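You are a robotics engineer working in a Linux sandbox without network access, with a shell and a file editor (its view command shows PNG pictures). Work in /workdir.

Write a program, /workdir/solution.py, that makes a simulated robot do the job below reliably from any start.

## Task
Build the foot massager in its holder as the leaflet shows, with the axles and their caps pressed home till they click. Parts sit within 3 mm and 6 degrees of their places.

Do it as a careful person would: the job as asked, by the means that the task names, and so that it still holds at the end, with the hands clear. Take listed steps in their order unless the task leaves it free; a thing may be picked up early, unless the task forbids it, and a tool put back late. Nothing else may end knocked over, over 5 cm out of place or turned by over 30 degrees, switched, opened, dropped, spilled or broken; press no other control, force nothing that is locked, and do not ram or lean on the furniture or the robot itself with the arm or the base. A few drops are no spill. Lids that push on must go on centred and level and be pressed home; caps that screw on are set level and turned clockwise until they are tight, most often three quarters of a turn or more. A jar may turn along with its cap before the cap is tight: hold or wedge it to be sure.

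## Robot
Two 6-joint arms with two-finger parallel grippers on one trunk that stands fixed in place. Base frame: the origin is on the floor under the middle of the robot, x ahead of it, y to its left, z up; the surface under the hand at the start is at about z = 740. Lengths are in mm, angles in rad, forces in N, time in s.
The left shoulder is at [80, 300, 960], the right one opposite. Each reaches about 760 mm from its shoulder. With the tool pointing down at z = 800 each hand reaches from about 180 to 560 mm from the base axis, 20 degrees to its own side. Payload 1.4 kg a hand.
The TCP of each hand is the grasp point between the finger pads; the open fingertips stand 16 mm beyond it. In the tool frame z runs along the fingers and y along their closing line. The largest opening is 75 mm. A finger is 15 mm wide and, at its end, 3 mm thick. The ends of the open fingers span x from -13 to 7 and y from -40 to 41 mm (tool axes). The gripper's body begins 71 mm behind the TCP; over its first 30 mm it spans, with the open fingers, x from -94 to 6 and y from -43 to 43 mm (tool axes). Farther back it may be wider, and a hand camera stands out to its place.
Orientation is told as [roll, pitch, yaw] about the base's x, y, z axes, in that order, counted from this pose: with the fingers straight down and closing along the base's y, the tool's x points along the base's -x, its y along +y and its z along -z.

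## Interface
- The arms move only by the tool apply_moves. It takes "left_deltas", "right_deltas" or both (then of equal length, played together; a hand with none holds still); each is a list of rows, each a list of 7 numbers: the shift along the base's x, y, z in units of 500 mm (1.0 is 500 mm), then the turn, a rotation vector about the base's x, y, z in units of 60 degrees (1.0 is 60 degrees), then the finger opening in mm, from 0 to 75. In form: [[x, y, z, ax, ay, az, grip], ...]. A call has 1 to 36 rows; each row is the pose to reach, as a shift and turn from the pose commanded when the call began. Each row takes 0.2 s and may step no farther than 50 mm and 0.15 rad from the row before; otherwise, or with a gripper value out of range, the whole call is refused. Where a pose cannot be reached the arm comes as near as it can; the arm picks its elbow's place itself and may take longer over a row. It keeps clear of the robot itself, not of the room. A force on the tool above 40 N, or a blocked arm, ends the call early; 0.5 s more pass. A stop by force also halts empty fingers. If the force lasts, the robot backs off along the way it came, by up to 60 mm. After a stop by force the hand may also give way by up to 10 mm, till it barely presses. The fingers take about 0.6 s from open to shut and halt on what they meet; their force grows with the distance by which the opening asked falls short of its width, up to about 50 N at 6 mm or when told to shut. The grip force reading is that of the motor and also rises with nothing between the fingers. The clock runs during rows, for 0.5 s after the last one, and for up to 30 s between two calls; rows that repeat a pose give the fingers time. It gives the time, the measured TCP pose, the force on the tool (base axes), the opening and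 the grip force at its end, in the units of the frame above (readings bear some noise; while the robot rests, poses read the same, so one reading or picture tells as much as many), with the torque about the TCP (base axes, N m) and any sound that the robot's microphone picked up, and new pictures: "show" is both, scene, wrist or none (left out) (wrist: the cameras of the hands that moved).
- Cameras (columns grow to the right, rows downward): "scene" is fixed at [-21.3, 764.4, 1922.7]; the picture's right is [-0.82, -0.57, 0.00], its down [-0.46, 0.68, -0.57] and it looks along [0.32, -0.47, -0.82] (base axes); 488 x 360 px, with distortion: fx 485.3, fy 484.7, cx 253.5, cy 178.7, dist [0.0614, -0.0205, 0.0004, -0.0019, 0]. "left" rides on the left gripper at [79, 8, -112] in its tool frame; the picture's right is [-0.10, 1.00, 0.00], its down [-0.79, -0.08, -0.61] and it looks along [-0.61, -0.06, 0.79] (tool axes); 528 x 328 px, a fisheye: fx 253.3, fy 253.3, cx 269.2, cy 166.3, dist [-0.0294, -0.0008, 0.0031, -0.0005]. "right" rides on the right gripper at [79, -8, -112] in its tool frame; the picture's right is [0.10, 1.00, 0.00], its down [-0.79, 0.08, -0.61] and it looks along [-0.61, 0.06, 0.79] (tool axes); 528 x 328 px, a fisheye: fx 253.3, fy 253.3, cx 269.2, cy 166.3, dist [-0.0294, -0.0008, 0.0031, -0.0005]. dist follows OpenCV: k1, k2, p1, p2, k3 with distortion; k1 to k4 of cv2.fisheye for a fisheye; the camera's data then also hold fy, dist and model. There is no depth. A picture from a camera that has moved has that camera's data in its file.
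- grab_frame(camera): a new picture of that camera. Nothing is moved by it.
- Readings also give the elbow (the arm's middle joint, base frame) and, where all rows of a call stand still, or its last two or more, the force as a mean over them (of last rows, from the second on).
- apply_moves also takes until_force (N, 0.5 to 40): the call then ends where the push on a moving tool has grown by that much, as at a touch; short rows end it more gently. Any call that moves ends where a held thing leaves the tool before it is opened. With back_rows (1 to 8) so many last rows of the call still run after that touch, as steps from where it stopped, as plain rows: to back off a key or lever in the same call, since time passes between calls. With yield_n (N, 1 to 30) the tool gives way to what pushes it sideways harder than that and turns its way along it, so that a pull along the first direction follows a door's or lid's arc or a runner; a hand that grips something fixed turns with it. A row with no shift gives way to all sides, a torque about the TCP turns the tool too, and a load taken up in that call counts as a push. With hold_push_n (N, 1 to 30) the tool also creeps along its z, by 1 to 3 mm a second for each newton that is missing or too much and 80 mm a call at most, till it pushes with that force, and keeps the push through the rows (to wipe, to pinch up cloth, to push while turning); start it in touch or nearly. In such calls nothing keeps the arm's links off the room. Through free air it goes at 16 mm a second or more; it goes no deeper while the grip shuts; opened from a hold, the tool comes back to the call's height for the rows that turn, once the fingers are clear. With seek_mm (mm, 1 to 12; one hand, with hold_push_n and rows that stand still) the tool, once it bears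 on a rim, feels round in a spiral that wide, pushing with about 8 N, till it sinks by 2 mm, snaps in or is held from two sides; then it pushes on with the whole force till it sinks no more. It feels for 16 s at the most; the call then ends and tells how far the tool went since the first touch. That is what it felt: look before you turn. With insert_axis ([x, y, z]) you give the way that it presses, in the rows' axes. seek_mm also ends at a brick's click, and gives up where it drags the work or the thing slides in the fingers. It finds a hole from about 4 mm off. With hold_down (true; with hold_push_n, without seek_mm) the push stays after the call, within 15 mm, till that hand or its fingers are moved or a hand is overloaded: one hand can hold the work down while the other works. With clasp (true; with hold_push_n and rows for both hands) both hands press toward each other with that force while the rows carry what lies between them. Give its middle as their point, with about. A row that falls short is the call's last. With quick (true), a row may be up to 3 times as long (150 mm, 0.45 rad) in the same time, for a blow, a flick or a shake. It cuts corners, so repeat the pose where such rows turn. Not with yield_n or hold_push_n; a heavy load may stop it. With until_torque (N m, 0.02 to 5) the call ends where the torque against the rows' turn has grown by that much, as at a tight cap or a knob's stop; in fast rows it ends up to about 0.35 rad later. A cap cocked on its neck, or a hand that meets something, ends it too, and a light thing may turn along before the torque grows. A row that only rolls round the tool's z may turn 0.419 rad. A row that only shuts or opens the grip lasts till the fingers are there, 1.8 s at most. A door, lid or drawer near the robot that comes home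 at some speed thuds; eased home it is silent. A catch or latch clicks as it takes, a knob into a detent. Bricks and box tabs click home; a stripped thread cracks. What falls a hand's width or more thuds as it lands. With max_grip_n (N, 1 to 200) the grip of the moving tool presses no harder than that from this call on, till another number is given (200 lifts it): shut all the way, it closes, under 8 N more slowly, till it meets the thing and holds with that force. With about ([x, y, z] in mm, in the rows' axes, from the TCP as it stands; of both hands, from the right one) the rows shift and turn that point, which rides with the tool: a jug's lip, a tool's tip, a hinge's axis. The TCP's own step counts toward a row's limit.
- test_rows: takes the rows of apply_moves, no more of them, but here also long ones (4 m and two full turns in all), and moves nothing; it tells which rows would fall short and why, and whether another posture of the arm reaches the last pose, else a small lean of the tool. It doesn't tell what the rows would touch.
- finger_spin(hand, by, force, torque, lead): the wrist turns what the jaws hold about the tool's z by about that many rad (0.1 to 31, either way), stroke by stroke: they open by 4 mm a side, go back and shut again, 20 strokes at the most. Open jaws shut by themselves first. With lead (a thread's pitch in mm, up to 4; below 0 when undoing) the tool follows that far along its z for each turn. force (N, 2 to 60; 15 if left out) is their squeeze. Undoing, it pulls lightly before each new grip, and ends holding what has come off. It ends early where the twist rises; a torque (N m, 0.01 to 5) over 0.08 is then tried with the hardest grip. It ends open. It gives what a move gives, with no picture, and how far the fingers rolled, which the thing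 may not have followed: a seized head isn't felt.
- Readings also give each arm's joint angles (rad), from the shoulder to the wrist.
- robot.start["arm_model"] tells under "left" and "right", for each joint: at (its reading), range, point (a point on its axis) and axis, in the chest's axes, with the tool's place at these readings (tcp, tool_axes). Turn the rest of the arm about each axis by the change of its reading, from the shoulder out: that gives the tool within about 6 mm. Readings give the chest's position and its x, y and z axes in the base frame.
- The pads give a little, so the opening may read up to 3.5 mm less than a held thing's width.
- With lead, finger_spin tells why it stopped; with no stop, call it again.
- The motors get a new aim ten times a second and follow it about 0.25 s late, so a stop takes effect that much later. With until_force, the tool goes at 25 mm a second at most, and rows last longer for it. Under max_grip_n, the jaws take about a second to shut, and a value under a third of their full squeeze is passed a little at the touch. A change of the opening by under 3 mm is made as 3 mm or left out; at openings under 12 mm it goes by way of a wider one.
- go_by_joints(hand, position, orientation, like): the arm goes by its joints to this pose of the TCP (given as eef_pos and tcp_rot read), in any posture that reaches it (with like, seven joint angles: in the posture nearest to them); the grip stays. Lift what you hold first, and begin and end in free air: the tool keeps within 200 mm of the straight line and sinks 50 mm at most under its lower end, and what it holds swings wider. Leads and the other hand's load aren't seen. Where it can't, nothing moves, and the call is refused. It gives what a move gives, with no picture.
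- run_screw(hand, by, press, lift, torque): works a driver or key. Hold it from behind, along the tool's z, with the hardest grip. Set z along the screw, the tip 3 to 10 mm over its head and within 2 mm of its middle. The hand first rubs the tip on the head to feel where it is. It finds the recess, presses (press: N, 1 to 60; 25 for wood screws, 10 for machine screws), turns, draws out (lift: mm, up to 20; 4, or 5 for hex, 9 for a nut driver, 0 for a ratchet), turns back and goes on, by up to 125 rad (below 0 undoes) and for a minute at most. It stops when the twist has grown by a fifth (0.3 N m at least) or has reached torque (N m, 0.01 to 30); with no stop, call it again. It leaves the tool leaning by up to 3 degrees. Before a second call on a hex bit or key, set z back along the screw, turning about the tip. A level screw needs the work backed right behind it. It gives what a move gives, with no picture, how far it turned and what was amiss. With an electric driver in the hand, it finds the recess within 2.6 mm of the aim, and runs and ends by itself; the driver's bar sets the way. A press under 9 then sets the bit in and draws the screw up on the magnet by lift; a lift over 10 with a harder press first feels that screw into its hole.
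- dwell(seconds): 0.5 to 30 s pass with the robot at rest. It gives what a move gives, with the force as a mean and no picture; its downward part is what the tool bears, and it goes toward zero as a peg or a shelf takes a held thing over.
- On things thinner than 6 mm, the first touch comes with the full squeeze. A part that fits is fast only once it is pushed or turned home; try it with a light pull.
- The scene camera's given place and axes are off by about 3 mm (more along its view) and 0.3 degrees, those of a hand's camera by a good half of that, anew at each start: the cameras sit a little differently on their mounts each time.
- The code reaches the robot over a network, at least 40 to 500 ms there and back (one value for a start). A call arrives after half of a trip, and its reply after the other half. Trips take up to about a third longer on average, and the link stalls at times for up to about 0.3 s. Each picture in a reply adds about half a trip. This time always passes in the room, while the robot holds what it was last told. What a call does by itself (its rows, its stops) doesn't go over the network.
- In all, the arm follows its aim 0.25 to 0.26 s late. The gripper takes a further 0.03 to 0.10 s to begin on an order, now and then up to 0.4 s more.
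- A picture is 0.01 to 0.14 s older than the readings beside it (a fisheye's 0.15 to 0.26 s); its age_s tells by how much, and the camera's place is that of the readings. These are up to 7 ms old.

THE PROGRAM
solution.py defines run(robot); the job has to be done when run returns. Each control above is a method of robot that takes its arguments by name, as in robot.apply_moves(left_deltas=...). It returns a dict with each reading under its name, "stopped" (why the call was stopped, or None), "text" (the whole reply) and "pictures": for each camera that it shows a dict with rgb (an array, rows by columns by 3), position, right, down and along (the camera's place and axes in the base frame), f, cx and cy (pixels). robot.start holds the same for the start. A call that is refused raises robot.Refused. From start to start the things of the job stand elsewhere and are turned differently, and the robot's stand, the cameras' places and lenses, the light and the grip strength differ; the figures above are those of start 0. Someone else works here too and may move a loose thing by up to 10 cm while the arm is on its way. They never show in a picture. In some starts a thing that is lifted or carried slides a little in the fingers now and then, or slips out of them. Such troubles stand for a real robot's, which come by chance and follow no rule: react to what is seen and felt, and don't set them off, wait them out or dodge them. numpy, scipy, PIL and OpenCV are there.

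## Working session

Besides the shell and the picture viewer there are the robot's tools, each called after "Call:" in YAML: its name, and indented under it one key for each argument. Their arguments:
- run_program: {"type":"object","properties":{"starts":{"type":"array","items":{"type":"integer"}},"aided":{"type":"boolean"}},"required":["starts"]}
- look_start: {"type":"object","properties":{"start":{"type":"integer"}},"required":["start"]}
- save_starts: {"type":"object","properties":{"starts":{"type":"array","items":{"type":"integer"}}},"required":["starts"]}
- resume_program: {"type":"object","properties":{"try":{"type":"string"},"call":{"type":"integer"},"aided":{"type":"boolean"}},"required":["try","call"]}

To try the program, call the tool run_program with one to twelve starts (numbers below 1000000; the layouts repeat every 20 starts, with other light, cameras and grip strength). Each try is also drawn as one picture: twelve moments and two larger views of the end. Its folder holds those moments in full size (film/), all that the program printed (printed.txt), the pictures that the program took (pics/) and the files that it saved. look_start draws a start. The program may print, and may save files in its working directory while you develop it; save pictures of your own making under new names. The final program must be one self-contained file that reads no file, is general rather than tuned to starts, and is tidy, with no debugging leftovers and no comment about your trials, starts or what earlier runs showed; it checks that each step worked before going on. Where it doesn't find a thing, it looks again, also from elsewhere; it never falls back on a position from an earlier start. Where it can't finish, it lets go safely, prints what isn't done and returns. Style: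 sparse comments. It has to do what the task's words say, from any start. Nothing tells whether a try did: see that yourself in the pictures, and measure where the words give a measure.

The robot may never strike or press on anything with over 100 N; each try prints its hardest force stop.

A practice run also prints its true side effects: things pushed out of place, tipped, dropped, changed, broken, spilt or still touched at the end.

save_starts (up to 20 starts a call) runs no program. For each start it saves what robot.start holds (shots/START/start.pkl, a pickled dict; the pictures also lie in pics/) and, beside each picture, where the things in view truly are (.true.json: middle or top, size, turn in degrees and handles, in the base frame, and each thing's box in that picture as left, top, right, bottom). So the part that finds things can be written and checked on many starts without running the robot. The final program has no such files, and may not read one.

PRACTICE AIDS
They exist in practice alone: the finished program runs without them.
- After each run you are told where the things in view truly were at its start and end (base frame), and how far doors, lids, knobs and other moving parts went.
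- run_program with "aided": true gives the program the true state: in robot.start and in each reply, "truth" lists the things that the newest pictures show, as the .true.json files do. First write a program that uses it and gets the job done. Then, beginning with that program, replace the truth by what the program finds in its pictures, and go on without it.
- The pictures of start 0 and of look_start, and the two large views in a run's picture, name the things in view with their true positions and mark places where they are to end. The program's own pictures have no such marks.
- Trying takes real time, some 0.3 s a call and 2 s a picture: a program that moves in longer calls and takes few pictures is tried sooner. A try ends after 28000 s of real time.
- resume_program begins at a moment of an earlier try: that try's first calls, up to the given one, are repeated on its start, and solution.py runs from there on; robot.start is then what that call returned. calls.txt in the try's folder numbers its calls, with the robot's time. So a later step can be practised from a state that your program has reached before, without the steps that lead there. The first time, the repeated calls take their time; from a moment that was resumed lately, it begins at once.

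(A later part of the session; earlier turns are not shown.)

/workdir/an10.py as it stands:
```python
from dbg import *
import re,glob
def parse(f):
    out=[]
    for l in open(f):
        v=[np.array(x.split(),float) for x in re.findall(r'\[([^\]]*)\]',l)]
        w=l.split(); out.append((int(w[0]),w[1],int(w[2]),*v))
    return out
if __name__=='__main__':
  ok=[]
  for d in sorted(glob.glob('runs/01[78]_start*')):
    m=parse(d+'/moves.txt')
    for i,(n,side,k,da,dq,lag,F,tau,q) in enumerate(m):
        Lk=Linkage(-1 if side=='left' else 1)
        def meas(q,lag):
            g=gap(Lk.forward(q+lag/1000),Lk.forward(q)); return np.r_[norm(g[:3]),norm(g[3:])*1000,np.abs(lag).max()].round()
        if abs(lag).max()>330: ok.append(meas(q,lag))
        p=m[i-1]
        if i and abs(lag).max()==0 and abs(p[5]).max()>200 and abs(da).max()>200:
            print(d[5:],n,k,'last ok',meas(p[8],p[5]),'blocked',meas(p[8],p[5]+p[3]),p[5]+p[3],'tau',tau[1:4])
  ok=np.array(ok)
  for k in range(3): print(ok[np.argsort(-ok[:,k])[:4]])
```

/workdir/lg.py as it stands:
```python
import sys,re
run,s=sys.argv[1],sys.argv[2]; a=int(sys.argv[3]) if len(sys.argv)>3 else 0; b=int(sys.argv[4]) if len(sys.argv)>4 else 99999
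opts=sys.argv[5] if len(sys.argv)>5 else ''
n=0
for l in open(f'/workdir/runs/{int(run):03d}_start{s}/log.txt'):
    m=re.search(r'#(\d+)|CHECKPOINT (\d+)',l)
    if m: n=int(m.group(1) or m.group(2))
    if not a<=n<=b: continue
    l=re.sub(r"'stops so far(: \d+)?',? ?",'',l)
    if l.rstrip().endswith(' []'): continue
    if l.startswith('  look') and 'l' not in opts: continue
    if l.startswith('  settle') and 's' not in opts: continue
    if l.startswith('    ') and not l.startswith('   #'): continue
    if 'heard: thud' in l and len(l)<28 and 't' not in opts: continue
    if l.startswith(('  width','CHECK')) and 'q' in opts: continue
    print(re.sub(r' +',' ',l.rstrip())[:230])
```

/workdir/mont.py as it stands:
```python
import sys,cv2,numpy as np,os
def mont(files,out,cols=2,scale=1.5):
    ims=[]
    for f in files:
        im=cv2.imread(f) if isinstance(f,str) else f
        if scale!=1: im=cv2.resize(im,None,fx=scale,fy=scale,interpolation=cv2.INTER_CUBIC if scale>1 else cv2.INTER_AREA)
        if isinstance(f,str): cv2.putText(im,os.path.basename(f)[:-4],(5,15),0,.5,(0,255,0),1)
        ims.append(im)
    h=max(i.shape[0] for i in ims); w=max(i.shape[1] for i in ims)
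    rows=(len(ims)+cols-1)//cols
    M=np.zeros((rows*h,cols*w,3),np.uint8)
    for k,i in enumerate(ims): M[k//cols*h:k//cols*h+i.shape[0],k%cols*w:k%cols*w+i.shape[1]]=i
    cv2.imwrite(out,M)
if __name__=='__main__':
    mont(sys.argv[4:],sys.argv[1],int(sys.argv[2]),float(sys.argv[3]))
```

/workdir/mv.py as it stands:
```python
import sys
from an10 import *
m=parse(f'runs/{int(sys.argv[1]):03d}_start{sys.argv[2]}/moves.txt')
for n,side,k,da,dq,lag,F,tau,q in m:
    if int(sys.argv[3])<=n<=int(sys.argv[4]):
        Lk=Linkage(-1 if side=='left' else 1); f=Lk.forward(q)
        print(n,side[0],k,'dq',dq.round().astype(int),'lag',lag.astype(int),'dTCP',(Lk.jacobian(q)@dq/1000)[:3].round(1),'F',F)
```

View /workdir/runs/025_start26/o421_scene.jpg

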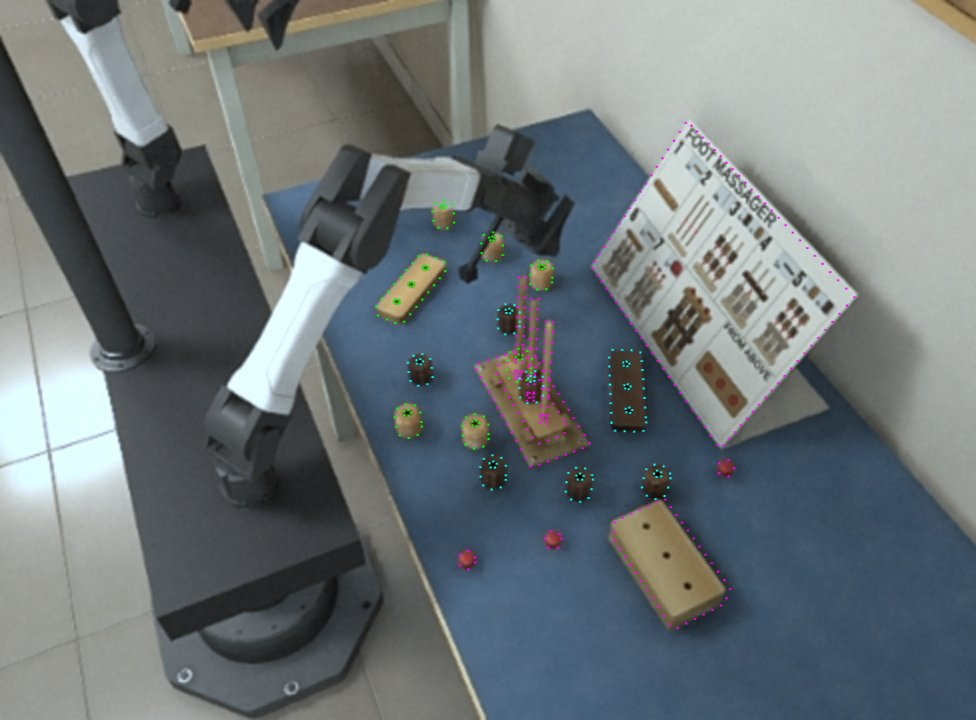

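```bash
cd /workdir; python3 lg.py 025 20 780 900 l | cut -c1-170 | head -90
```

```text
 look #785 left moved [ 0.2 -0.4 0.5] 0.18deg sup 990551867009530238 0.2s
 seated [ 0.3 0.4 -0.2] [-0.8 -0.1 57. ] 0.91 0.0
CHECKPOINT 785 clock 1379.2 wall 1679 cpu 104
 look #786 scene moved [ 0. 0. -0.] 0.00deg sup 99900000088000000000309 0.2s
PLAN #786 the cap at 201 mm over hole 3 left [266. 45. 740.] [-0.26 -0.66 -0.71]
 look #788 left moved [-1.1 -0.6 0.1] 0.27deg sup 690009900060009 0.2s
 look #790 left moved [-0.1 -0.4 0.4] 0.06deg sup 080008900000009 0.2s
 look #792 left moved [ 0. -0.2 0.3] 0.04deg sup 080008900000009 load [ 7.8 -2.1 16.7] [-40.4 -0.1 -40.2] 1.00 0.2s
 width 20.8 in hand [ 7.79 -2.13 16.66] [-0.71 -0. -0.71] 1.0
 look #798 left moved [ 0.2 -0.6 0.2] 0.08deg sup 9990002359900040560439 load [ 7.8 -2.1 17. ] [-40.4 -0.1 -40.2] 0.91 0.4s
 look #798 right moved [-1.2 1.1 0.2] 0.28deg sup 99900023599000040560439 0.5s
 look #802 left moved [-0. -0.1 -0.1] 0.10deg sup 9990003359900040850539 load [ 7.9 -2.1 16.9] [-40.4 -0.1 -40.2] 1.00 0.4s
 look #802 right moved [-0.3 -0.1 0.2] 0.03deg sup 99900033599000040850539 0.4s
 dipped #804 [ 0.9 0.2 -5.3] F [-1.7 -0.7 0.2]
 look #806 left moved [-0.5 -0.9 -0.1] 0.17deg sup 99900023590000040950539 load [ 7.9 -2.1 16.9] [-40.4 -0.1 -40.2] 0.00 0.4s
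 look #806 right moved [-0.2 -0.1 0.2] 0.03deg sup 99900023590000040950539 0.5s
 pressed #817 False [40] [-0.5 1.2 -6.6] 1.3 F [-1.3 0.7 0.7]
 look #820 left moved [-0.4 -0.1 -0.1] 0.10deg sup 9990001059800040850539 load [ 9.4 -2.1 19. ] [-40.4 -0.1 -40.2] 0.82 0.4s
 look #820 right moved [-0.2 -0.1 0. ] 0.02deg sup 99900010598000040850539 0.5s
 look #824 left moved [-0.1 -0.3 0.1] 0.04deg sup 9990001059900040750539 load [ 9.5 -2.1 19.1] [-40.4 -0.1 -40.2] 0.90 0.5s
 look #824 right moved [-0. -0.2 0. ] 0.03deg sup 99900010599000040750539 0.5s
 dipped #825 [ 1. -0.3 -3.1] F [-2.2 -0.2 0.6]
 look #827 left moved [-0.5 -1. 0.3] 0.09deg sup 9990000359500040950539 load [ 9.4 -2.1 19.2] [-40.4 -0.1 -40.2] 0.50 0.4s
 look #827 right moved [-0. -0.2 0.1] 0.02deg sup 99900003595000040950539 0.4s
 look #830 left moved [-0.6 -0.5 0. ] 0.12deg sup 9990003359900040750539 load [10. -2.1 19. ] [-40.4 -0.1 -40.2] 0.90 0.5s
 look #830 right moved [-0. -0.2 0.1] 0.02deg sup 99900033599000040750539 0.5s
 look #834 left moved [-0.1 -0.4 -0.2] 0.06deg sup 9990003359800040850539 load [ 9.9 -2.1 19. ] [-40.4 -0.1 -40.2] 0.80 0.5s
 look #834 right moved [-0. -0.2 0.1] 0.02deg sup 99900033598000040850539 0.5s
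 dipped #835 [ 0.4 0.2 -6.2] F [-1.4 -0.2 0.7]
 look #837 left moved [-0.2 -0.5 -0.2] 0.07deg sup 99900023590000040950539 load [ 9.9 -2.1 19. ] [-40.4 -0.1 -40.2] 0.00 0.4s
 look #837 right moved [-0. -0.2 0.1] 0.01deg sup 99900023590000040950539 0.5s
 pressed #848 False [40] [-0. 0.6 -7.2] 1.6 F [-0.3 0.3 2.2]
 look #851 left moved [-0.4 -0.5 -0.1] 0.09deg sup 9990000359900040760539 load [11.5 -2. 20.3] [-40.4 -0.1 -40.2] 0.94 0.5s
 look #851 right moved [-0.1 -0.2 0.1] 0.03deg sup 99900003599000040760539 0.6s
 look #855 left moved [-0.3 -0.5 0. ] 0.06deg sup 9990000359900040850539 load [11.5 -2. 20.4] [-40.4 -0.1 -40.2] 0.95 0.5s
 look #855 right moved [-0.1 -0.2 0.1] 0.03deg sup 99900003599000040850539 0.6s
 dipped #857 [-0.4 -1.2 -5.9] F [-2.6 0.3 0. ]
 look #859 left moved [-0.2 -0.5 -0.1] 0.11deg sup 9890000359000040950539 load [11.5 -2. 20.4] [-40.4 -0.1 -40.2] 0.00 0.5s
 look #859 right moved [-0. -0.2 0.2] 0.02deg sup 98900003590000040950539 0.6s
 pressed #870 False [40] [-1. -0.8 -8.4] 1.0 F [-1. -0.2 2.1]
 look #873 left moved [-1.2 -0.5 0.1] 0.09deg sup 9990000359900040750539 load [12.6 -2. 20.2] [-40.4 -0.1 -40.2] 0.94 0.5s
 look #873 right moved [ 0. -0.2 0.2] 0.04deg sup 99900003599000040750539 0.5s
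 look #877 left moved [ 0.3 0.3 -0.3] 0.11deg sup 9990000359900040750539 load [12.5 -2. 20.4] [-40.4 -0.1 -40.2] 0.95 0.5s
 look #877 right moved [ 0.1 -0.2 0. ] 0.06deg sup 99900003599000040750539 0.5s
 dipped #880 [ 0.6 -1.5 -6.7] F [-0.9 -0.7 0.8]
 look #882 left moved [-0.7 -0.9 0. ] 0.08deg sup 9990000359000040950539 load [12.5 -2. 20.4] [-40.4 -0.1 -40.2] 0.00 0.5s
 look #882 right moved [ 0. -0.2 0.1] 0.06deg sup 99900003590000040950539 0.6s
 pressed #893 False [40] [-0.5 -0.7 -7.1] 1.2 F [-0.2 0.2 2. ]
 look #896 left moved [-0.5 -0.8 0.3] 0.06deg sup 9990000059900040750549 load [14.1 -2. 21.4] [-40.4 -0.1 -40.2] 0.94 0.5s
 look #896 right moved [-0. -0.2 -0.1] 0.05deg sup 99900000599000040750549 0.5s
 look #900 left moved [ 0.2 0.3 -0.2] 0.08deg sup 9990000059800040750539 load [14.1 -2. 21.5] [-40.4 -0.1 -40.2] 0.84 0.5s
 look #900 right moved [-0.1 -0.2 -0.1] 0.05deg sup 99900000598000040750539 0.5s
```

```bash
cd /workdir; python3 lg.py 025 27 600 900 q | grep -A40 "the cap" | cut -c1-150 | head -50; python3 lg.py 025 29 570 700 q | cut -c1-150 | head -30
```

```text
SAY Trying again: the cap at 201 mm over hole 3 does not go on.
 dipped #700 [-0.5 -0. -1.3] F [-2.5 2.2 0.3]
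 dipped #710 [ 0.4 -0.7 -2.6] F [-4.4 3. -0.3]
 dipped #721 [ 0.5 -0.1 -2.5] F [-2.2 1.9 1.4]
 dipped #731 [-0. -0.4 -2.1] F [-4.2 1.9 0.3]
 dipped #742 [-0.3 -0.3 -3.1] F [-4.8 3. -0.8]
 dipped #753 [ 0.7 0.5 -2.9] F [-1.9 1.5 1.2]
SAY Trying again: the cap at 201 mm over hole 3 does not go on.
 dipped #767 [-0.5 0.5 -3.4] F [-2.6 1.6 -0.1]
 dipped #778 [-0.3 -0.5 -1.3] F [-2.9 1. 1.3]
 dipped #790 [-0.4 -0.6 -2. ] F [-3.2 2. 0.3]
 dipped #806 [ 0.7 -1.5 -0.7] F [-2.2 2.5 0.3]
 dipped #818 [ 0.9 0.6 -1.3] F [-3.1 2.1 0.3]
 dipped #830 [-1.3 2.5 0.1] F [-4.3 2.5 0.8]
SAY Trying again: the cap at 201 mm over hole 3 does not go on.
 dipped #844 [ 0.4 0.3 -3.5] F [-1.4 0.5 0.9]
 #851 ['heard: snap']
 pressed #852 True [36] [ 1.1 0.1 -6.6] 1.7 F [-5.7 -0.2 -3.1]
PLAN #855 the cap at 201 mm over hole 2 left [ 340. -324. 740.] [ 0.35 -0.68 -0.64]
 dipped #880 [ 1. -0.1 -4.3] F [-1.8 2. 0.7]
 #887 ['heard: snap']
 pressed #888 True [32] [ 0.9 -0.3 -6.3] 1.1 F [-1.8 2.8 -1.4]
PLAN #891 the cap at 201 mm over hole 1 right [ 426. -326. 740.] [ 0.33 -0.55 -0.77]
 dipped #571 [ 0.2 0.3 -15.9] F [-1.9 0.5 -0.4]
 seated [0.1 0. 0.2] [ 0.1 -0.1 57. ] 0.93 0.0
PLAN #579 the cap at 201 mm over hole 3 right [ 399. -270. 740.] [ 0.26 0.59 -0.77]
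 dipped #600 [ 0.8 0.1 -2.5] F [-3.4 -2.1 1.6]
 dipped #637 [ 0.4 0.4 -3.6] F [-1.6 -1.5 0.7]
 pressed #649 False [26] [-0.5 -0.7 -6.1] 1.3 F [ 0.5 -0.6 1.9]
 dipped #666 [-0.1 0.3 -2.3] F [-2.1 -1.4 1. ]
 dipped #680 [ 1.6 2.6 -2.6] F [-2.2 -2.1 1.2]
```

```bash
cd /workdir; python3 mv.py 025 20 804 819; python3 mv.py 025 27 844 853;  python3 mv.py 025 27 880 889; python3 mv.py 025 29 637 650; python3 crop.py 2>/dev/null; cat crop.py
```

```text
804 l 6 dq [-2 36  2  0  0  0] lag [ 2 24 -2  0  0  0] dTCP [  0.9   0.6 -13.9] F [-1.7 -0.7  0.2]
807 l 1 dq [2 1 0 0 2 0] lag [-1 23 -2  0 -2  0] dTCP [-0.2 -0.6 -0.5] F [-1.9  0.2 -0.1]
808 l 1 dq [-2  0  0  0 -1  0] lag [ 1 23 -2  0 -1  0] dTCP [0.2 0.6 0. ] F [-1.8  0.   1.9]
809 l 4 dq [1 0 2 0 8 0] lag [-1 36 29 50 56 -1] dTCP [-0.2  1.  -1.5] F [0.2 0.2 7.3]
810 l 2 dq [0 1 0 1 2 0] lag [ 0 49 41 69 79 -1] dTCP [-0.1  0.4 -0.8] F [ 0.1  0.5 10.5]
811 l 2 dq [-2  1  0  4  0 -2] lag [  1  63  53  85 103   0] dTCP [-0.6  0.8 -0.6] F [-0.9  0.5 13.4]
812 l 2 dq [1 0 2 2 2 2] lag [  0  77  64 103 126  -2] dTCP [-0.8 -0.1 -0.7] F [ 1.  -0.4 16.4]
813 l 2 dq [0 1 2 0 1 0] lag [  0  91  74 123 151  -2] dTCP [-0.4  0.2 -1. ] F [-0.1 -0.9 18.8]
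814 l 2 dq [0 6 5 0 2 0] lag [  0  99  82 143 174  -2] dTCP [-0.9  0.4 -3.7] F [-0.7 -0.5 20.5]
815 l 2 dq [2 5 2 1 2 0] lag [ -2 108  92 162 197  -3] dTCP [-0.7 -0.2 -2.8] F [ 0.1 -1.  22.9]
816 l 2 dq [-2  2  0  0  2  0] lag [  0 121 104 181 220  -3] dTCP [ 0.3  0.9 -0.9] F [ 0.2 -0.6 24.9]
817 l 9 dq [  0 -16 -12  -8 -20  -1] lag [-1  8  5  4 10  1] dTCP [ 2.8 -3.6 11.6] F [-1.3  0.7  0.7]
818 l 5 dq [ -4 -12 -49  56   4   0] lag [ -6 -26 -26  22  19  -3] dTCP [-1.2  2.4 15.9] F [ 0.3 -2.2 -2.7]
844 l 7 dq [ 0 22  2  0  0  0] lag [ 0 33 -2  0  0  0] dTCP [  0.5   0.  -11.4] F [-1.4  0.5  0.9]
847 l 1 dq [ 0  4 -1  0  0  0] lag [ 1 29 -1  0  0  0] dTCP [ 0.3 -0.1 -1.4] F [-1.8  1.  -0.1]
848 l 1 dq [0 0 0 0 0 0] lag [ 1 29 -2  0  0  0] dTCP [-0.  -0.  -0.1] F [0.3 0.5 2.9]
849 l 4 dq [0 1 2 2 7 0] lag [ 0 47 30 56 39 -1] dTCP [-0.3  1.  -1.7] F [ 3.1 -0.9 10.1]
850 l 2 dq [1 1 1 0 2 0] lag [-1 66 42 78 55 -2] dTCP [-0.2  0.1 -0.9] F [0.5 0.3 9.8]
851 l 2 dq [-2  1  2  3  1 -2] lag [ 1 84 52 98 72  0] dTCP [-0.6  1.4 -1.6] F [ 0.1 -1.1 12.8]
852 l 5 dq [ 0 -3 -3 -5 -8  2] lag [ 0  2  1  3  3 -1] dTCP [ 1.  -1.8  3.5] F [-5.7 -0.2 -3.1]
853 l 1 dq [0 0 0 0 0 0] lag [ 0  2  1  3  3 -1] dTCP [-0. -0.  0.] F [-3.1  1.  -2. ]
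880 l 7 dq [-1 21  0  1  0  0] lag [ 1 30  0 -1  0  0] dTCP [  0.5   0.4 -10.7] F [-1.8  2.   0.7]
883 l 1 dq [0 0 1 0 0 0] lag [ 1 30 -1  0  0  0] dTCP [-0.1 -0.1 -0.5] F [-1.   0.8  0.3]
884 l 1 dq [1 0 0 0 0 0] lag [ 0 30 -1  0  0  0] dTCP [-0.2 -0.3 -0.1] F [-1.   1.9  2.4]
885 l 4 dq [ 0  2  0  2 -4 -2] lag [  0  49  34  72 -44   2] dTCP [-0.7 -0.3 -1.5] F [ 0.1 -0.9  7.2]
886 l 2 dq [-1  2  0  4 -3  0] lag [  1  67  48  96 -60   3] dTCP [-0.6  0.6 -1.3] F [-2.5  2.2  8.6]
887 l 2 dq [1 2 1 5 0 1] lag [  0  84  60 120 -80   2] dTCP [-1.2  0.2 -1.7] F [-0.9  2.3 10.8]
888 l 6 dq [ -1  -4  -1 -11   7   2] lag [ 1  1  1  5 -3 -1] dTCP [2.8 0.1 3.6] F [-1.8  2.8 -1.4]
889 l 1 dq [0 0 0 0 0 0] lag [ 1  1  1  5 -3 -1] dTCP [-0.1 -0.1  0. ] F [ 0.7 -0.2 -0.3]
637 r 7 dq [ 1 25  0  0  0  0] lag [-1 28  1  0  0  0] dTCP [  0.5   0.8 -11.6] F [-1.6 -1.5  0.7]
640 r 1 dq [ 1  4  0  1 -1 -1] lag [-1 23  0  0  0  1] dTCP [-0.4  0.4 -2.2] F [-1.7 -0.7  0.6]
641 r 1 dq [0 0 1 0 0 0] lag [-2 24  0  0  0  2] dTCP [-0.1  0.  -0. ] F [-0.3 -0.5  1. ]
642 r 6 dq [ 0  0  1  5  4 -2] lag [  0  47  39 110  24   1] dTCP [-0.2 -1.3 -1.4] F [1.7 1.2 8.4]
643 r 3 dq [ 2  2  0  5  1 -2] lag [ -1  63  54 149  33   3] dTCP [-1.1  0.  -1.4] F [-0.5  0.9  9.7]
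644 r 3 dq [-1  1  1  6  2 -2] lag [  0  80  68 186  43   5] dTCP [-0.3 -1.3 -1.5] F [ 0.6 -0.7 13.1]
645 r 3 dq [0 1 0 2 0 0] lag [  0  97  83 228  53   4] dTCP [ 0.1 -0.3 -0.8] F [ 0.6  0.1 15.6]
646 r 3 dq [ 2  0  7  2  2 -2] lag [ -2 115  91 269  61   6] dTCP [-1.9 -0.8 -3. ] F [-0.3 -0.2 18.1]
647 r 3 dq [0 7 0 1 0 0] lag [ -2 125 106 312  72   6] dTCP [-0.2  0.1 -3.4] F [ 0.8  0.5 20.2]
648 r 3 dq [ 0  5  0  4  2 -1] lag [ -2 138 121 351  81   7] dTCP [-0.4 -0.6 -3.2] F [ 0.6  0.5 22.4]
649 r 12 dq [ -4 -17  -7 -24 -10   8] lag [ 3  9  3 12  5 -4] dTCP [ 4.2  3.2 15. ] F [ 0.5 -0.6  1.9]
650 r 6 dq [ -5 -22 -23  36 -10  16] lag [ -9 -31 -20  17 -18  13] dTCP [-2.6 -2.2 14.4] F [-0.7  0.2 -3.6]
import sys,cv2,numpy as np
# crop.py out scale file:x,y,w,h ...
k=float(sys.argv[2]); ims=[]
for a in sys.argv[3:]:
    f,b=a.split(':'); x,y,w,h=map(int,b.split(','))
    ims.append(cv2.resize(cv2.imread(f)[y:y+h,x:x+w],None,fx=k,fy=k,interpolation=cv2.INTER_CUBIC))
H=max(i.shape[0] for i in ims)
cv2.imwrite(sys.argv[1],np.hstack([cv2.copyMakeBorder(i,0,H-i.shape[0],0,4,0) for i in ims]))
```

```bash
cd /workdir; python3 lg.py 025 20 0 790 q | grep -vE "seated|PLAN" | cut -c1-120 | head -70
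```

```text
 MAP #5 22
 MAP #15 +cap[ 413. -352.]
SURVEY #23 {'holder': 1, 'stand': 1, 'board': 2, 'roller': 12, 'cap': 3, 'axle': 3, 'leaflet': 1} 6
ASIDE knobbed roller [501. 100. 740.]
RELAY leave [320. -60. 740.]
 dipped #61 [ 1.1 0.1 -3.8] F [-1.6 0.1 3.6]
 #67 ['heard: snap']
 pressed #68 True [42] [ 2.4 0.1 -13.8] 0.7 F [-0.1 -0.5 -1.3]
 dipped #96 [ 1.3 -0.2 -2.5] F [0. 2.1 3.9]
 #102 ['heard: snap']
 pressed #103 True [42] [ -1.2 0.8 -14.1] 0.9 F [ 0.4 -2. -0.1]
 dipped #132 [ 1.2 0.6 -2.6] F [-2.3 3.7 3. ]
 #139 ['heard: snap']
 pressed #140 True [42] [ 1.4 1. -14.6] 0.6 F [-0.1 -2.1 0.6]
 dipped #167 [ 0.3 -0.7 -15.6] F [-2.2 0.5 0.3]
 MAP #174 -axl[ 400. -218.]
 dipped #190 [ 1.3 -0.4 -17. ] F [-2.1 1.3 -1.6]
 MAP #194 +axl[ 392. -209.]
 dipped #213 [ 0.8 -0.3 -17.2] F [-3.1 0.7 -1. ]
 dipped #241 [ 1. -0.5 -14.8] F [-2.5 1.2 -0.7]
 dipped #264 [ -0.6 0.7 -15.4] F [-2.1 0.6 -0.1]
 dipped #288 [-5.2 -6. -0.6] F [-3.7 2.2 3.6]
 dipped #301 [-5.8 -6.7 -1.2] F [-3.5 2.2 3.1]
 dipped #310 [ -0.1 0.6 -14.7] F [-2.3 0.8 -0.4]
 #313 ['heard: thud, thud']
 dipped #354 [ 1.3 -1.1 -0.9] F [-3.4 -1.9 4. ]
 dipped #367 [ 1.6 -1.2 -0.5] F [-4.6 -2.6 3.6]
 dipped #381 [ 2.3 -2.1 -0.1] F [-6.7 -3.8 2.7]
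 dipped #408 [-0. -0.4 -0.5] F [-4.4 -2.7 3. ]
 dipped #428 [ 0.7 -0.6 -0. ] F [-5.6 -2.9 3.3]
 dipped #452 [ 4.2 -2.3 0.8] F [-5.4 -4.1 2.8]
SAY Trying again: the middle rail at 84 mm over hole 2 does not go on.
 dipped #473 [ 2.3 -2. -0.2] F [-5.9 -3.3 2.6]
 dipped #483 [ 1.5 -0.9 -0.2] F [-6.7 -3.7 3.2]
 dipped #497 [ 3.3 -0.8 -0.2] F [-7.4 -3.9 2.2]
 dipped #512 [ 3. -0.1 0.4] F [-6.3 -4.1 2. ]
 dipped #542 [ 2.6 -0.3 0.2] F [-6.7 -4. 1.7]
 dipped #559 [ 4.5 1.6 -0.7] F [-1.4 -1.7 2.9]
SAY Trying again: the middle rail at 84 mm over hole 2 does not go on.
 dipped #582 [ -0.4 0.1 -16.2] F [-0.4 -0.3 0.2]
 dipped #611 [ 0.8 -0.4 -16.6] F [-1.3 0.6 -0.1]
 dipped #635 [ 0.9 -0.5 -15.4] F [-1.9 0.5 0.2]
 dipped #663 [ 3.9 -3. -0. ] F [-4.8 -4.1 3.9]
 dipped #673 [ 0.2 -0.8 -17.8] F [-2.8 -2.7 0.3]
 dipped #699 [ 0.9 -0.2 -16.3] F [-1.8 0.6 -0.4]
 dipped #723 [ -0.7 -0.6 -16.5] F [-2.5 0.5 -0.8]
 dipped #748 [ 0.8 -0.2 -15.3] F [-2.8 1.3 0.3]
 dipped #778 [ 1.3 -0.5 -16.7] F [-2.6 -0.3 -0.5]
```

```bash
cd /workdir; python3 lg.py 025 20 268 360 ls | cut -c1-150; ls runs/025_start20/o2[7-9]* runs/025_start20/o3[0-2]*
```

```text
 look #268 scene moved [-0. 0. 0.] 0.00deg sup 99999969988005090990349 0.4s
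PLAN #268 the knobbed roller at 42 mm over hole 1 left [ 243. -191. 740.] [-0.46 -0.45 -0.77]
 look #271 left moved [-1.3 -0.3 0.1] 0.11deg sup 7909 0.1s
 look #273 left moved [-1.1 -0.7 0.2] 0.14deg sup 3709 0.1s
 settle #274 1 1 calls [ 3.1 0.3 2.1 -0.2 -0.4 -0.2] -> [-1.2 0.4 -0.5 0.2 -0.1 0. ]
 look #276 left moved [-0.6 -0.5 0.2] 0.04deg sup 3809 load [14.4 -2.5 25.4] [-36.7 1.2 -43.6] 0.35 0.1s
 width 36.3 in hand [14.42 -2.46 25.4 ] [-0.64 0.02 -0.77] 0.35
 look #282 left moved [-0.2 -0.7 0.2] 0.05deg sup 99989989399 load [14.7 -2.2 25.6] [-36.5 1.1 -43.7] 0.85 0.4s
 look #282 right moved [-0.2 -0.4 -0.1] 0.10deg sup 9999899399085086997399 0.5s
 look #286 left moved [-0.4 -0.1 0.2] 0.09deg sup 999999659499 load [14.7 -2.2 25.4] [-36.7 1.1 -43.6] 0.64 0.4s
 look #286 right moved [-0.1 -0.1 0.1] 0.02deg sup 9999999399065085998499 0.4s
 settle #287 1 1 calls [ 1.1 0.5 0.2 -0.4 0.4 -0. ] -> [ 0.4 -0.5 0.1 -0.1 0.1 -0.7]
 dipped #288 [-5.2 -6. -0.6] F [-3.7 2.2 3.6]
 look #291 left moved [-0.7 -0.4 -0.1] 0.06deg sup 999099669399 load [15. -2.1 25. ] [-37. 0.8 -43.4] 0.62 0.4s
 look #291 right moved [ 0.1 -0.3 -0. ] 0.05deg sup 9999099398066086997399 0.5s
 look #295 left moved [-0.3 -0.5 0.1] 0.03deg sup 999099669399 load [14.9 -2. 25.1] [-36.7 0.8 -43.6] 0.65 0.4s
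 look #295 right moved [ 0.1 -0.2 0.1] 0.05deg sup 9999099299065086997399 0.4s
 settle #298 3 3 calls [ 2. 0.6 -0.3 0.2 0.3 -0. ] -> [ 0.1 -0.1 0.7 0. 0. -0.8]
 look #300 left moved [-0.3 -0.4 0. ] 0.03deg sup 999099569499 load [14.9 -2. 25.2] [-36.8 0.8 -43.5] 0.55 0.4s
 look #300 right moved [ 0.1 -0.2 0.1] 0.04deg sup 9999099299056096997499 0.4s
 settle #300 0 0 calls [ 0.3 0.4 0.7 -0. 0.1 -0. ] -> [ 0.3 0.4 0.7 -0. 0.1 -0. ]
 dipped #301 [-5.8 -6.7 -1.2] F [-3.5 2.2 3.1]
 look #304 left moved [-0.3 -0.1 -0. ] 0.08deg sup 999099859399 load [15.1 -2. 24.9] [-37.3 0.9 -43.1] 0.81 0.4s
 look #304 right moved [ 0.1 -0.2 0.1] 0.04deg sup 9999099398086095996399 0.4s
 look #308 left moved [-0.3 -0.6 -0. ] 0.08deg sup 99909969399 load [15. -2. 25.] [-37.2 0.9 -43.1] 0.70 0.5s
 look #308 right moved [ 0.1 -0.1 0.2] 0.04deg sup 8999099399066095997399 0.5s
 settle #309 1 1 calls [ 1.6 1. -1.4 0.3 -0. -0. ] -> [ 0.3 -0.3 0.1 -0.1 0.3 0.3]
 dipped #310 [ -0.1 0.6 -14.7] F [-2.3 0.8 -0.4]
 #313 ['heard: thud, thud']
 look #317 left moved [ 0.6 -0.6 0.2] 0.04deg sup 096900870906907985109 0.3s
 seated [0. 0. 0.] [ 0. 0. 57.] 0.0 0.2
 seated [0.3 1.1 1.3] [-0. 0.3 57. ] 0.55 0.0
 seated [-0.5 -0.6 0.2] [ 0.1 -0.2 57. ] 0.6 0.0
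CHECKPOINT 317 clock 606.6 wall 642 cpu 54
 look #318 scene moved [-0. -0. 0.] 0.01deg sup 99999060980005090940300 0.3s
PLAN #318 the middle rail at 84 mm over hole 2 right [312. 169. 740.] [ 0.19 0.68 -0.71]
 look #321 right moved [0.5 0.4 1.3] 0.33deg sup 599990040508481750 0.2s
 look #323 right moved [0.4 1.6 1.6] 0.28deg sup 347990089507301550 0.2s
 settle #323 0 0 calls [-0.3 -2. -1.2 -0.2 0.2 0.3] -> [-0.3 -2. -1.2 -0.2 0.2 0.3]
 look #325 right moved [-0.1 0.1 0.2] 0.04deg sup 336990088406471560 load [-5.1 0.9 32.9] [-40.6 -0.4 -40. ] 0.30 0.2s
 width 49.1 in hand [-5.12 0.94 32.87] [-0.71 -0.01 -0.7 ] 0.3
 look #332 right moved [-0.7 0.2 0.7] 0.25deg sup 59985090809996 load [-5.5 -1.3 33.1] [-40.5 0.4 -40.1] 0.53 0.4s
 look #332 left moved [-1. 0.2 0.4] 0.05deg sup 599850909008090996 0.4s
 look #334 right moved [0.1 0.2 0.2] 0.03deg sup 59985090809996 load [-5.5 -1.4 33.3] [-40.5 0.4 -40.1] 0.52 0.5s
 look #334 left moved [-0.1 -0. 0.1] 0.02deg sup 599850909008090996 0.5s
 look #338 right moved [ 0.6 -0.5 0.3] 0.22deg sup 899840900809996 load [-5.4 -1.4 33.3] [-40.6 0.3 -40. ] 0.81 0.4s
 look #338 left moved [-0.1 -0.1 -0. ] 0.06deg sup 899840909008090996 0.5s
 settle #344 6 6 calls [ 2.3 1.1 6. 0.9 -0.8 0.2] -> [ 0.1 -0.1 2.4 0.3 -0.1 -0.2]
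 look #346 right moved [-0.7 0.4 0.4] 0.12deg sup 79984090909996 load [-5.3 -1.4 33.3] [-40.6 0.3 -40. ] 0.73 0.4s
 look #346 left moved [-0.2 0.1 -0.1] 0.05deg sup 799840809009090996 0.5s
 settle #350 4 4 calls [ 0.8 -0.6 2. 0.2 -0.1 -0.2] -> [ 0.5 -0.2 1.6 0.3 0. -0.1]
 look #352 right moved [-0.1 0.1 0. ] 0.06deg sup 69994090909996 load [-5.4 -1.3 33.2] [-40.6 0.3 -40. ] 0.68 0.4s
 look #352 left moved [-0.1 -0. 0.1] 0.02deg sup 699940909009090996 0.4s
 settle #353 1 1 calls [ 0.6 -0.2 1.5 0.3 -0. -0.1] -> [0.2 0.1 2.1 0.5 0.2 0. ]
 dipped #354 [ 1.3 -1.1 -0.9] F [-3.4 -1.9 4. ]
 look #357 right moved [-1.4 0. 0.7] 0.06deg sup 699850900809996 load [-5.2 -1.3 33. ] [-40.6 0.3 -40. ] 0.63 0.4s
 look #357 left moved [-0.1 -0. 0.1] 0.03deg sup 699850909008090996 0.4s
runs/025_start20/o2713_left.jpg
runs/025_start20/o2713_right.jpg
runs/025_start20/o2716_left.jpg
runs/025_start20/o2716_right.jpg
runs/025_start20/o271_left.jpg
runs/025_start20/o2720_left.jpg
runs/025_start20/o2720_right.jpg
runs/025_start20/o2733_left.jpg
runs/025_start20/o2733_right.jpg
runs/025_start20/o273_left.jpg
runs/025_start20/o2749_left.jpg
runs/025_start20/o2749_right.jpg
runs/025_start20/o2765_left.jpg
runs/025_start20/o2765_right.jpg
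runs/025_start20/o276_left.jpg
runs/025_start20/o2782_left.jpg
runs/025_start20/o2782_right.jpg
runs/025_start20/o2785_left.jpg
runs/025_start20/o2785_right.jpg
runs/025_start20/o2789_left.jpg
runs/025_start20/o2789_right.jpg
runs/025_start20/o2805_left.jpg
runs/025_start20/o2805_right.jpg
runs/025_start20/o2821_left.jpg
runs/025_start20/o2821_right.jpg
runs/025_start20/o282_left.jpg
runs/025_start20/o282_right.jpg
runs/025_start20/o2837_left.jpg
runs/025_start20/o2837_right.jpg
runs/025_start20/o2854_left.jpg
runs/025_start20/o2854_right.jpg
runs/025_start20/o2857_left.jpg
runs/025_start20/o2857_right.jpg
runs/025_start20/o2861_left.jpg
runs/025_start20/o2861_right.jpg
runs/025_start20/o286_left.jpg
runs/025_start20/o286_right.jpg
runs/025_start20/o2877_left.jpg
runs/025_start20/o2877_right.jpg
runs/025_start20/o2893_left.jpg
runs/025_start20/o2893_right.jpg
runs/025_start20/o2909_left.jpg
runs/025_start20/o2909_right.jpg
runs/025_start20/o291_left.jpg
runs/025_start20/o291_right.jpg
runs/025_start20/o2926_left.jpg
runs/025_start20/o2926_right.jpg
runs/025_start20/o2929_left.jpg
runs/025_start20/o2929_right.jpg
runs/025_start20/o2933_left.jpg
runs/025_start20/o2933_right.jpg
runs/025_start20/o2949_left.jpg
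runs/025_start20/o2949_right.jpg
runs/025_start20/o295_left.jpg
runs/025_start20/o295_right.jpg
runs/025_start20/o2965_left.jpg
runs/025_start20/o2965_right.jpg
runs/025_start20/o2981_left.jpg
runs/025_start20/o2981_right.jpg
runs/025_start20/o2998_left.jpg
runs/025_start20/o2998_right.jpg
runs/025_start20/o3001_left.jpg
runs/025_start20/o3001_right.jpg
runs/025_start20/o3005_left.jpg
runs/025_start20/o3005_right.jpg
runs/025_start20/o300_left.jpg
runs/025_start20/o300_right.jpg
runs/025_start20/o3021_left.jpg
runs/025_start20/o3021_right.jpg
runs/025_start20/o3037_left.jpg
runs/025_start20/o3037_right.jpg
runs/025_start20/o304_left.jpg
runs/025_start20/o304_right.jpg
runs/025_start20/o3053_left.jpg
runs/025_start20/o3053_right.jpg
runs/025_start20/o3070_left.jpg
runs/025_start20/o3070_right.jpg
runs/025_start20/o3078_left.jpg
runs/025_start20/o3078_right.jpg
runs/025_start20/o3082_left.jpg
runs/025_start20/o3082_right.jpg
runs/025_start20/o308_left.jpg
runs/025_start20/o308_right.jpg
runs/025_start20/o3098_left.jpg
runs/025_start20/o3098_right.jpg
runs/025_start20/o3114_left.jpg
runs/025_start20/o3114_right.jpg
runs/025_start20/o3130_left.jpg
runs/025_start20/o3130_right.jpg
runs/025_start20/o3147_left.jpg
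runs/025_start20/o3147_right.jpg
runs/025_start20/o3150_left.jpg
runs/025_start20/o3150_right.jpg
runs/025_start20/o3154_left.jpg
runs/025_start20/o3154_right.jpg
runs/025_start20/o3170_left.jpg
runs/025_start20/o3170_right.jpg
runs/025_start20/o317_left.jpg
runs/025_start20/o3186_left.jpg
runs/025_start20/o3186_right.jpg
runs/025_start20/o318_scene.jpg
runs/025_start20/o3197_left.jpg
runs/025_start20/o3197_right.jpg
runs/025_start20/o3214_left.jpg
runs/025_start20/o3214_right.jpg
runs/025_start20/o3217_left.jpg
runs/025_start20/o3217_right.jpg
runs/025_start20/o321_right.jpg
runs/025_start20/o3221_left.jpg
runs/025_start20/o3221_right.jpg
runs/025_start20/o3237_left.jpg
runs/025_start20/o3237_right.jpg
runs/025_start20/o323_right.jpg
runs/025_start20/o3253_left.jpg
runs/025_start20/o3253_right.jpg
runs/025_start20/o325_right.jpg
runs/025_start20/o3269_left.jpg
runs/025_start20/o3269_right.jpg
runs/025_start20/o3286_left.jpg
runs/025_start20/o3286_right.jpg
runs/025_start20/o3289_left.jpg
runs/025_start20/o3289_right.jpg
runs/025_start20/o3293_left.jpg
runs/025_start20/o3293_right.jpg
```

```bash
cd /workdir; python3 mont.py v/a.png 2 0.75 runs/025_start20/o286_left.jpg runs/025_start20/o286_right.jpg runs/025_start20/o291_left.jpg runs/025_start20/o291_right.jpg; python3 mv.py 025 20 283 290
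```

```text
283 l 3 dq [  -3  -54  152 -121   -2  -12] lag [-10 -34  18 -29  -3 -14] dTCP [ -6.8   5.  -19.7] F [ 4.9 -4.   2.8]
284 l 1 dq [  2  -4   9 -10   0   2] lag [-2  4 -9 10  0 -2] dTCP [-0.6 -0.8 -0.7] F [-0.7  0.6 -0.5]
287 l 5 dq [-3  0  0 -2  0 10] lag [-1  0  0 -2  0  0] dTCP [0.6 0.6 0.1] F [-0.8  0.1 -0.7]
288 l 8 dq [  2  28   1 -35  -5   0] lag [-2 48 -1 35  5  0] dTCP [ 6.5 -5.  -8.2] F [-3.7  2.2  3.6]
289 l 7 dq [ -4  -2 -54  94  -2  -8] lag [-10 -31 -21  20  -1 -17] dTCP [-7.2  5.3 10.3] F [-0.2 -1.8 -3.4]
```

View /workdir/v/a.png

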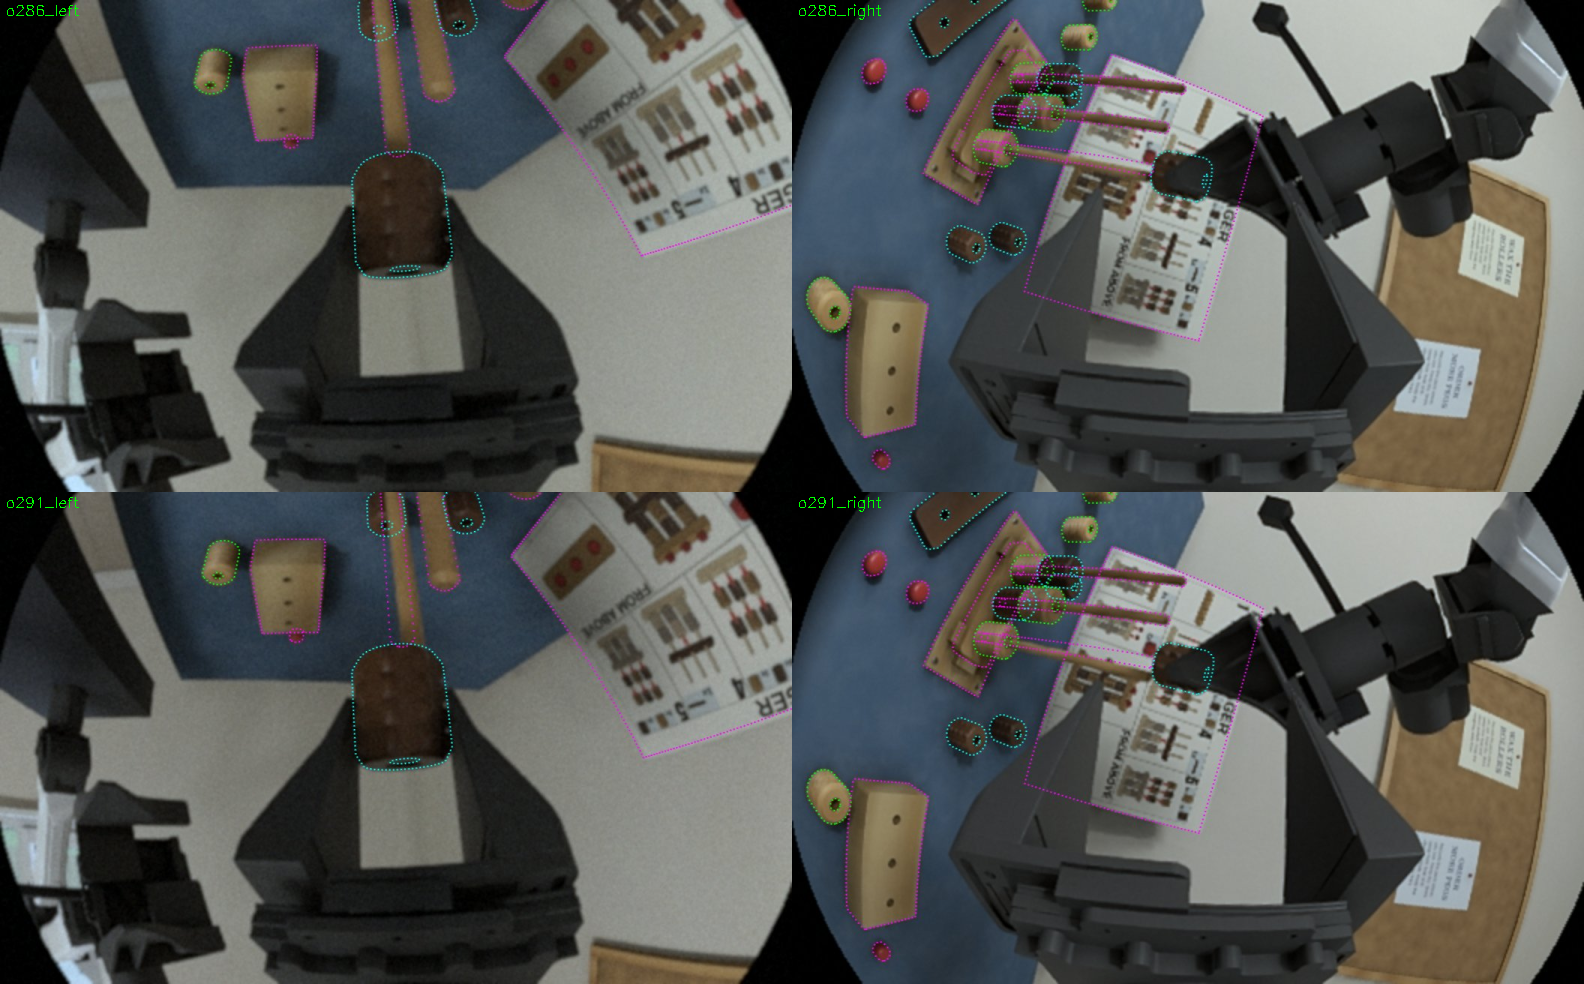

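```bash
cd /workdir; python3 crop.py v/a.png 4 runs/025_start20/o286_left.jpg:440,160,190,230 runs/025_start20/o286_right.jpg:430,160,190,150; python3 crop.py v/b.png 8 runs/025_start20/pics/286_left.png:220,80,95,115 runs/025_start20/pics/287_right.png:215,80,95,75; python3 mont.py v/a.png 1 1 v/a.png v/b.png
```

```text
[ WARN:0@0.009] global loadsave.cpp:275 findDecoder imread_('runs/025_start20/pics/286_left.png'): can't open/read file: check file path/integrity
Traceback (most recent call last):
  File "/workdir/crop.py", line 6, in <module>
    ims.append(cv2.resize(cv2.imread(f)[y:y+h,x:x+w],None,fx=k,fy=k,interpolation=cv2.INTER_CUBIC))
                          ~~~~~~~~~~~~~^^^^^^^^^^^^^
TypeError: 'NoneType' object is not subscriptable
```

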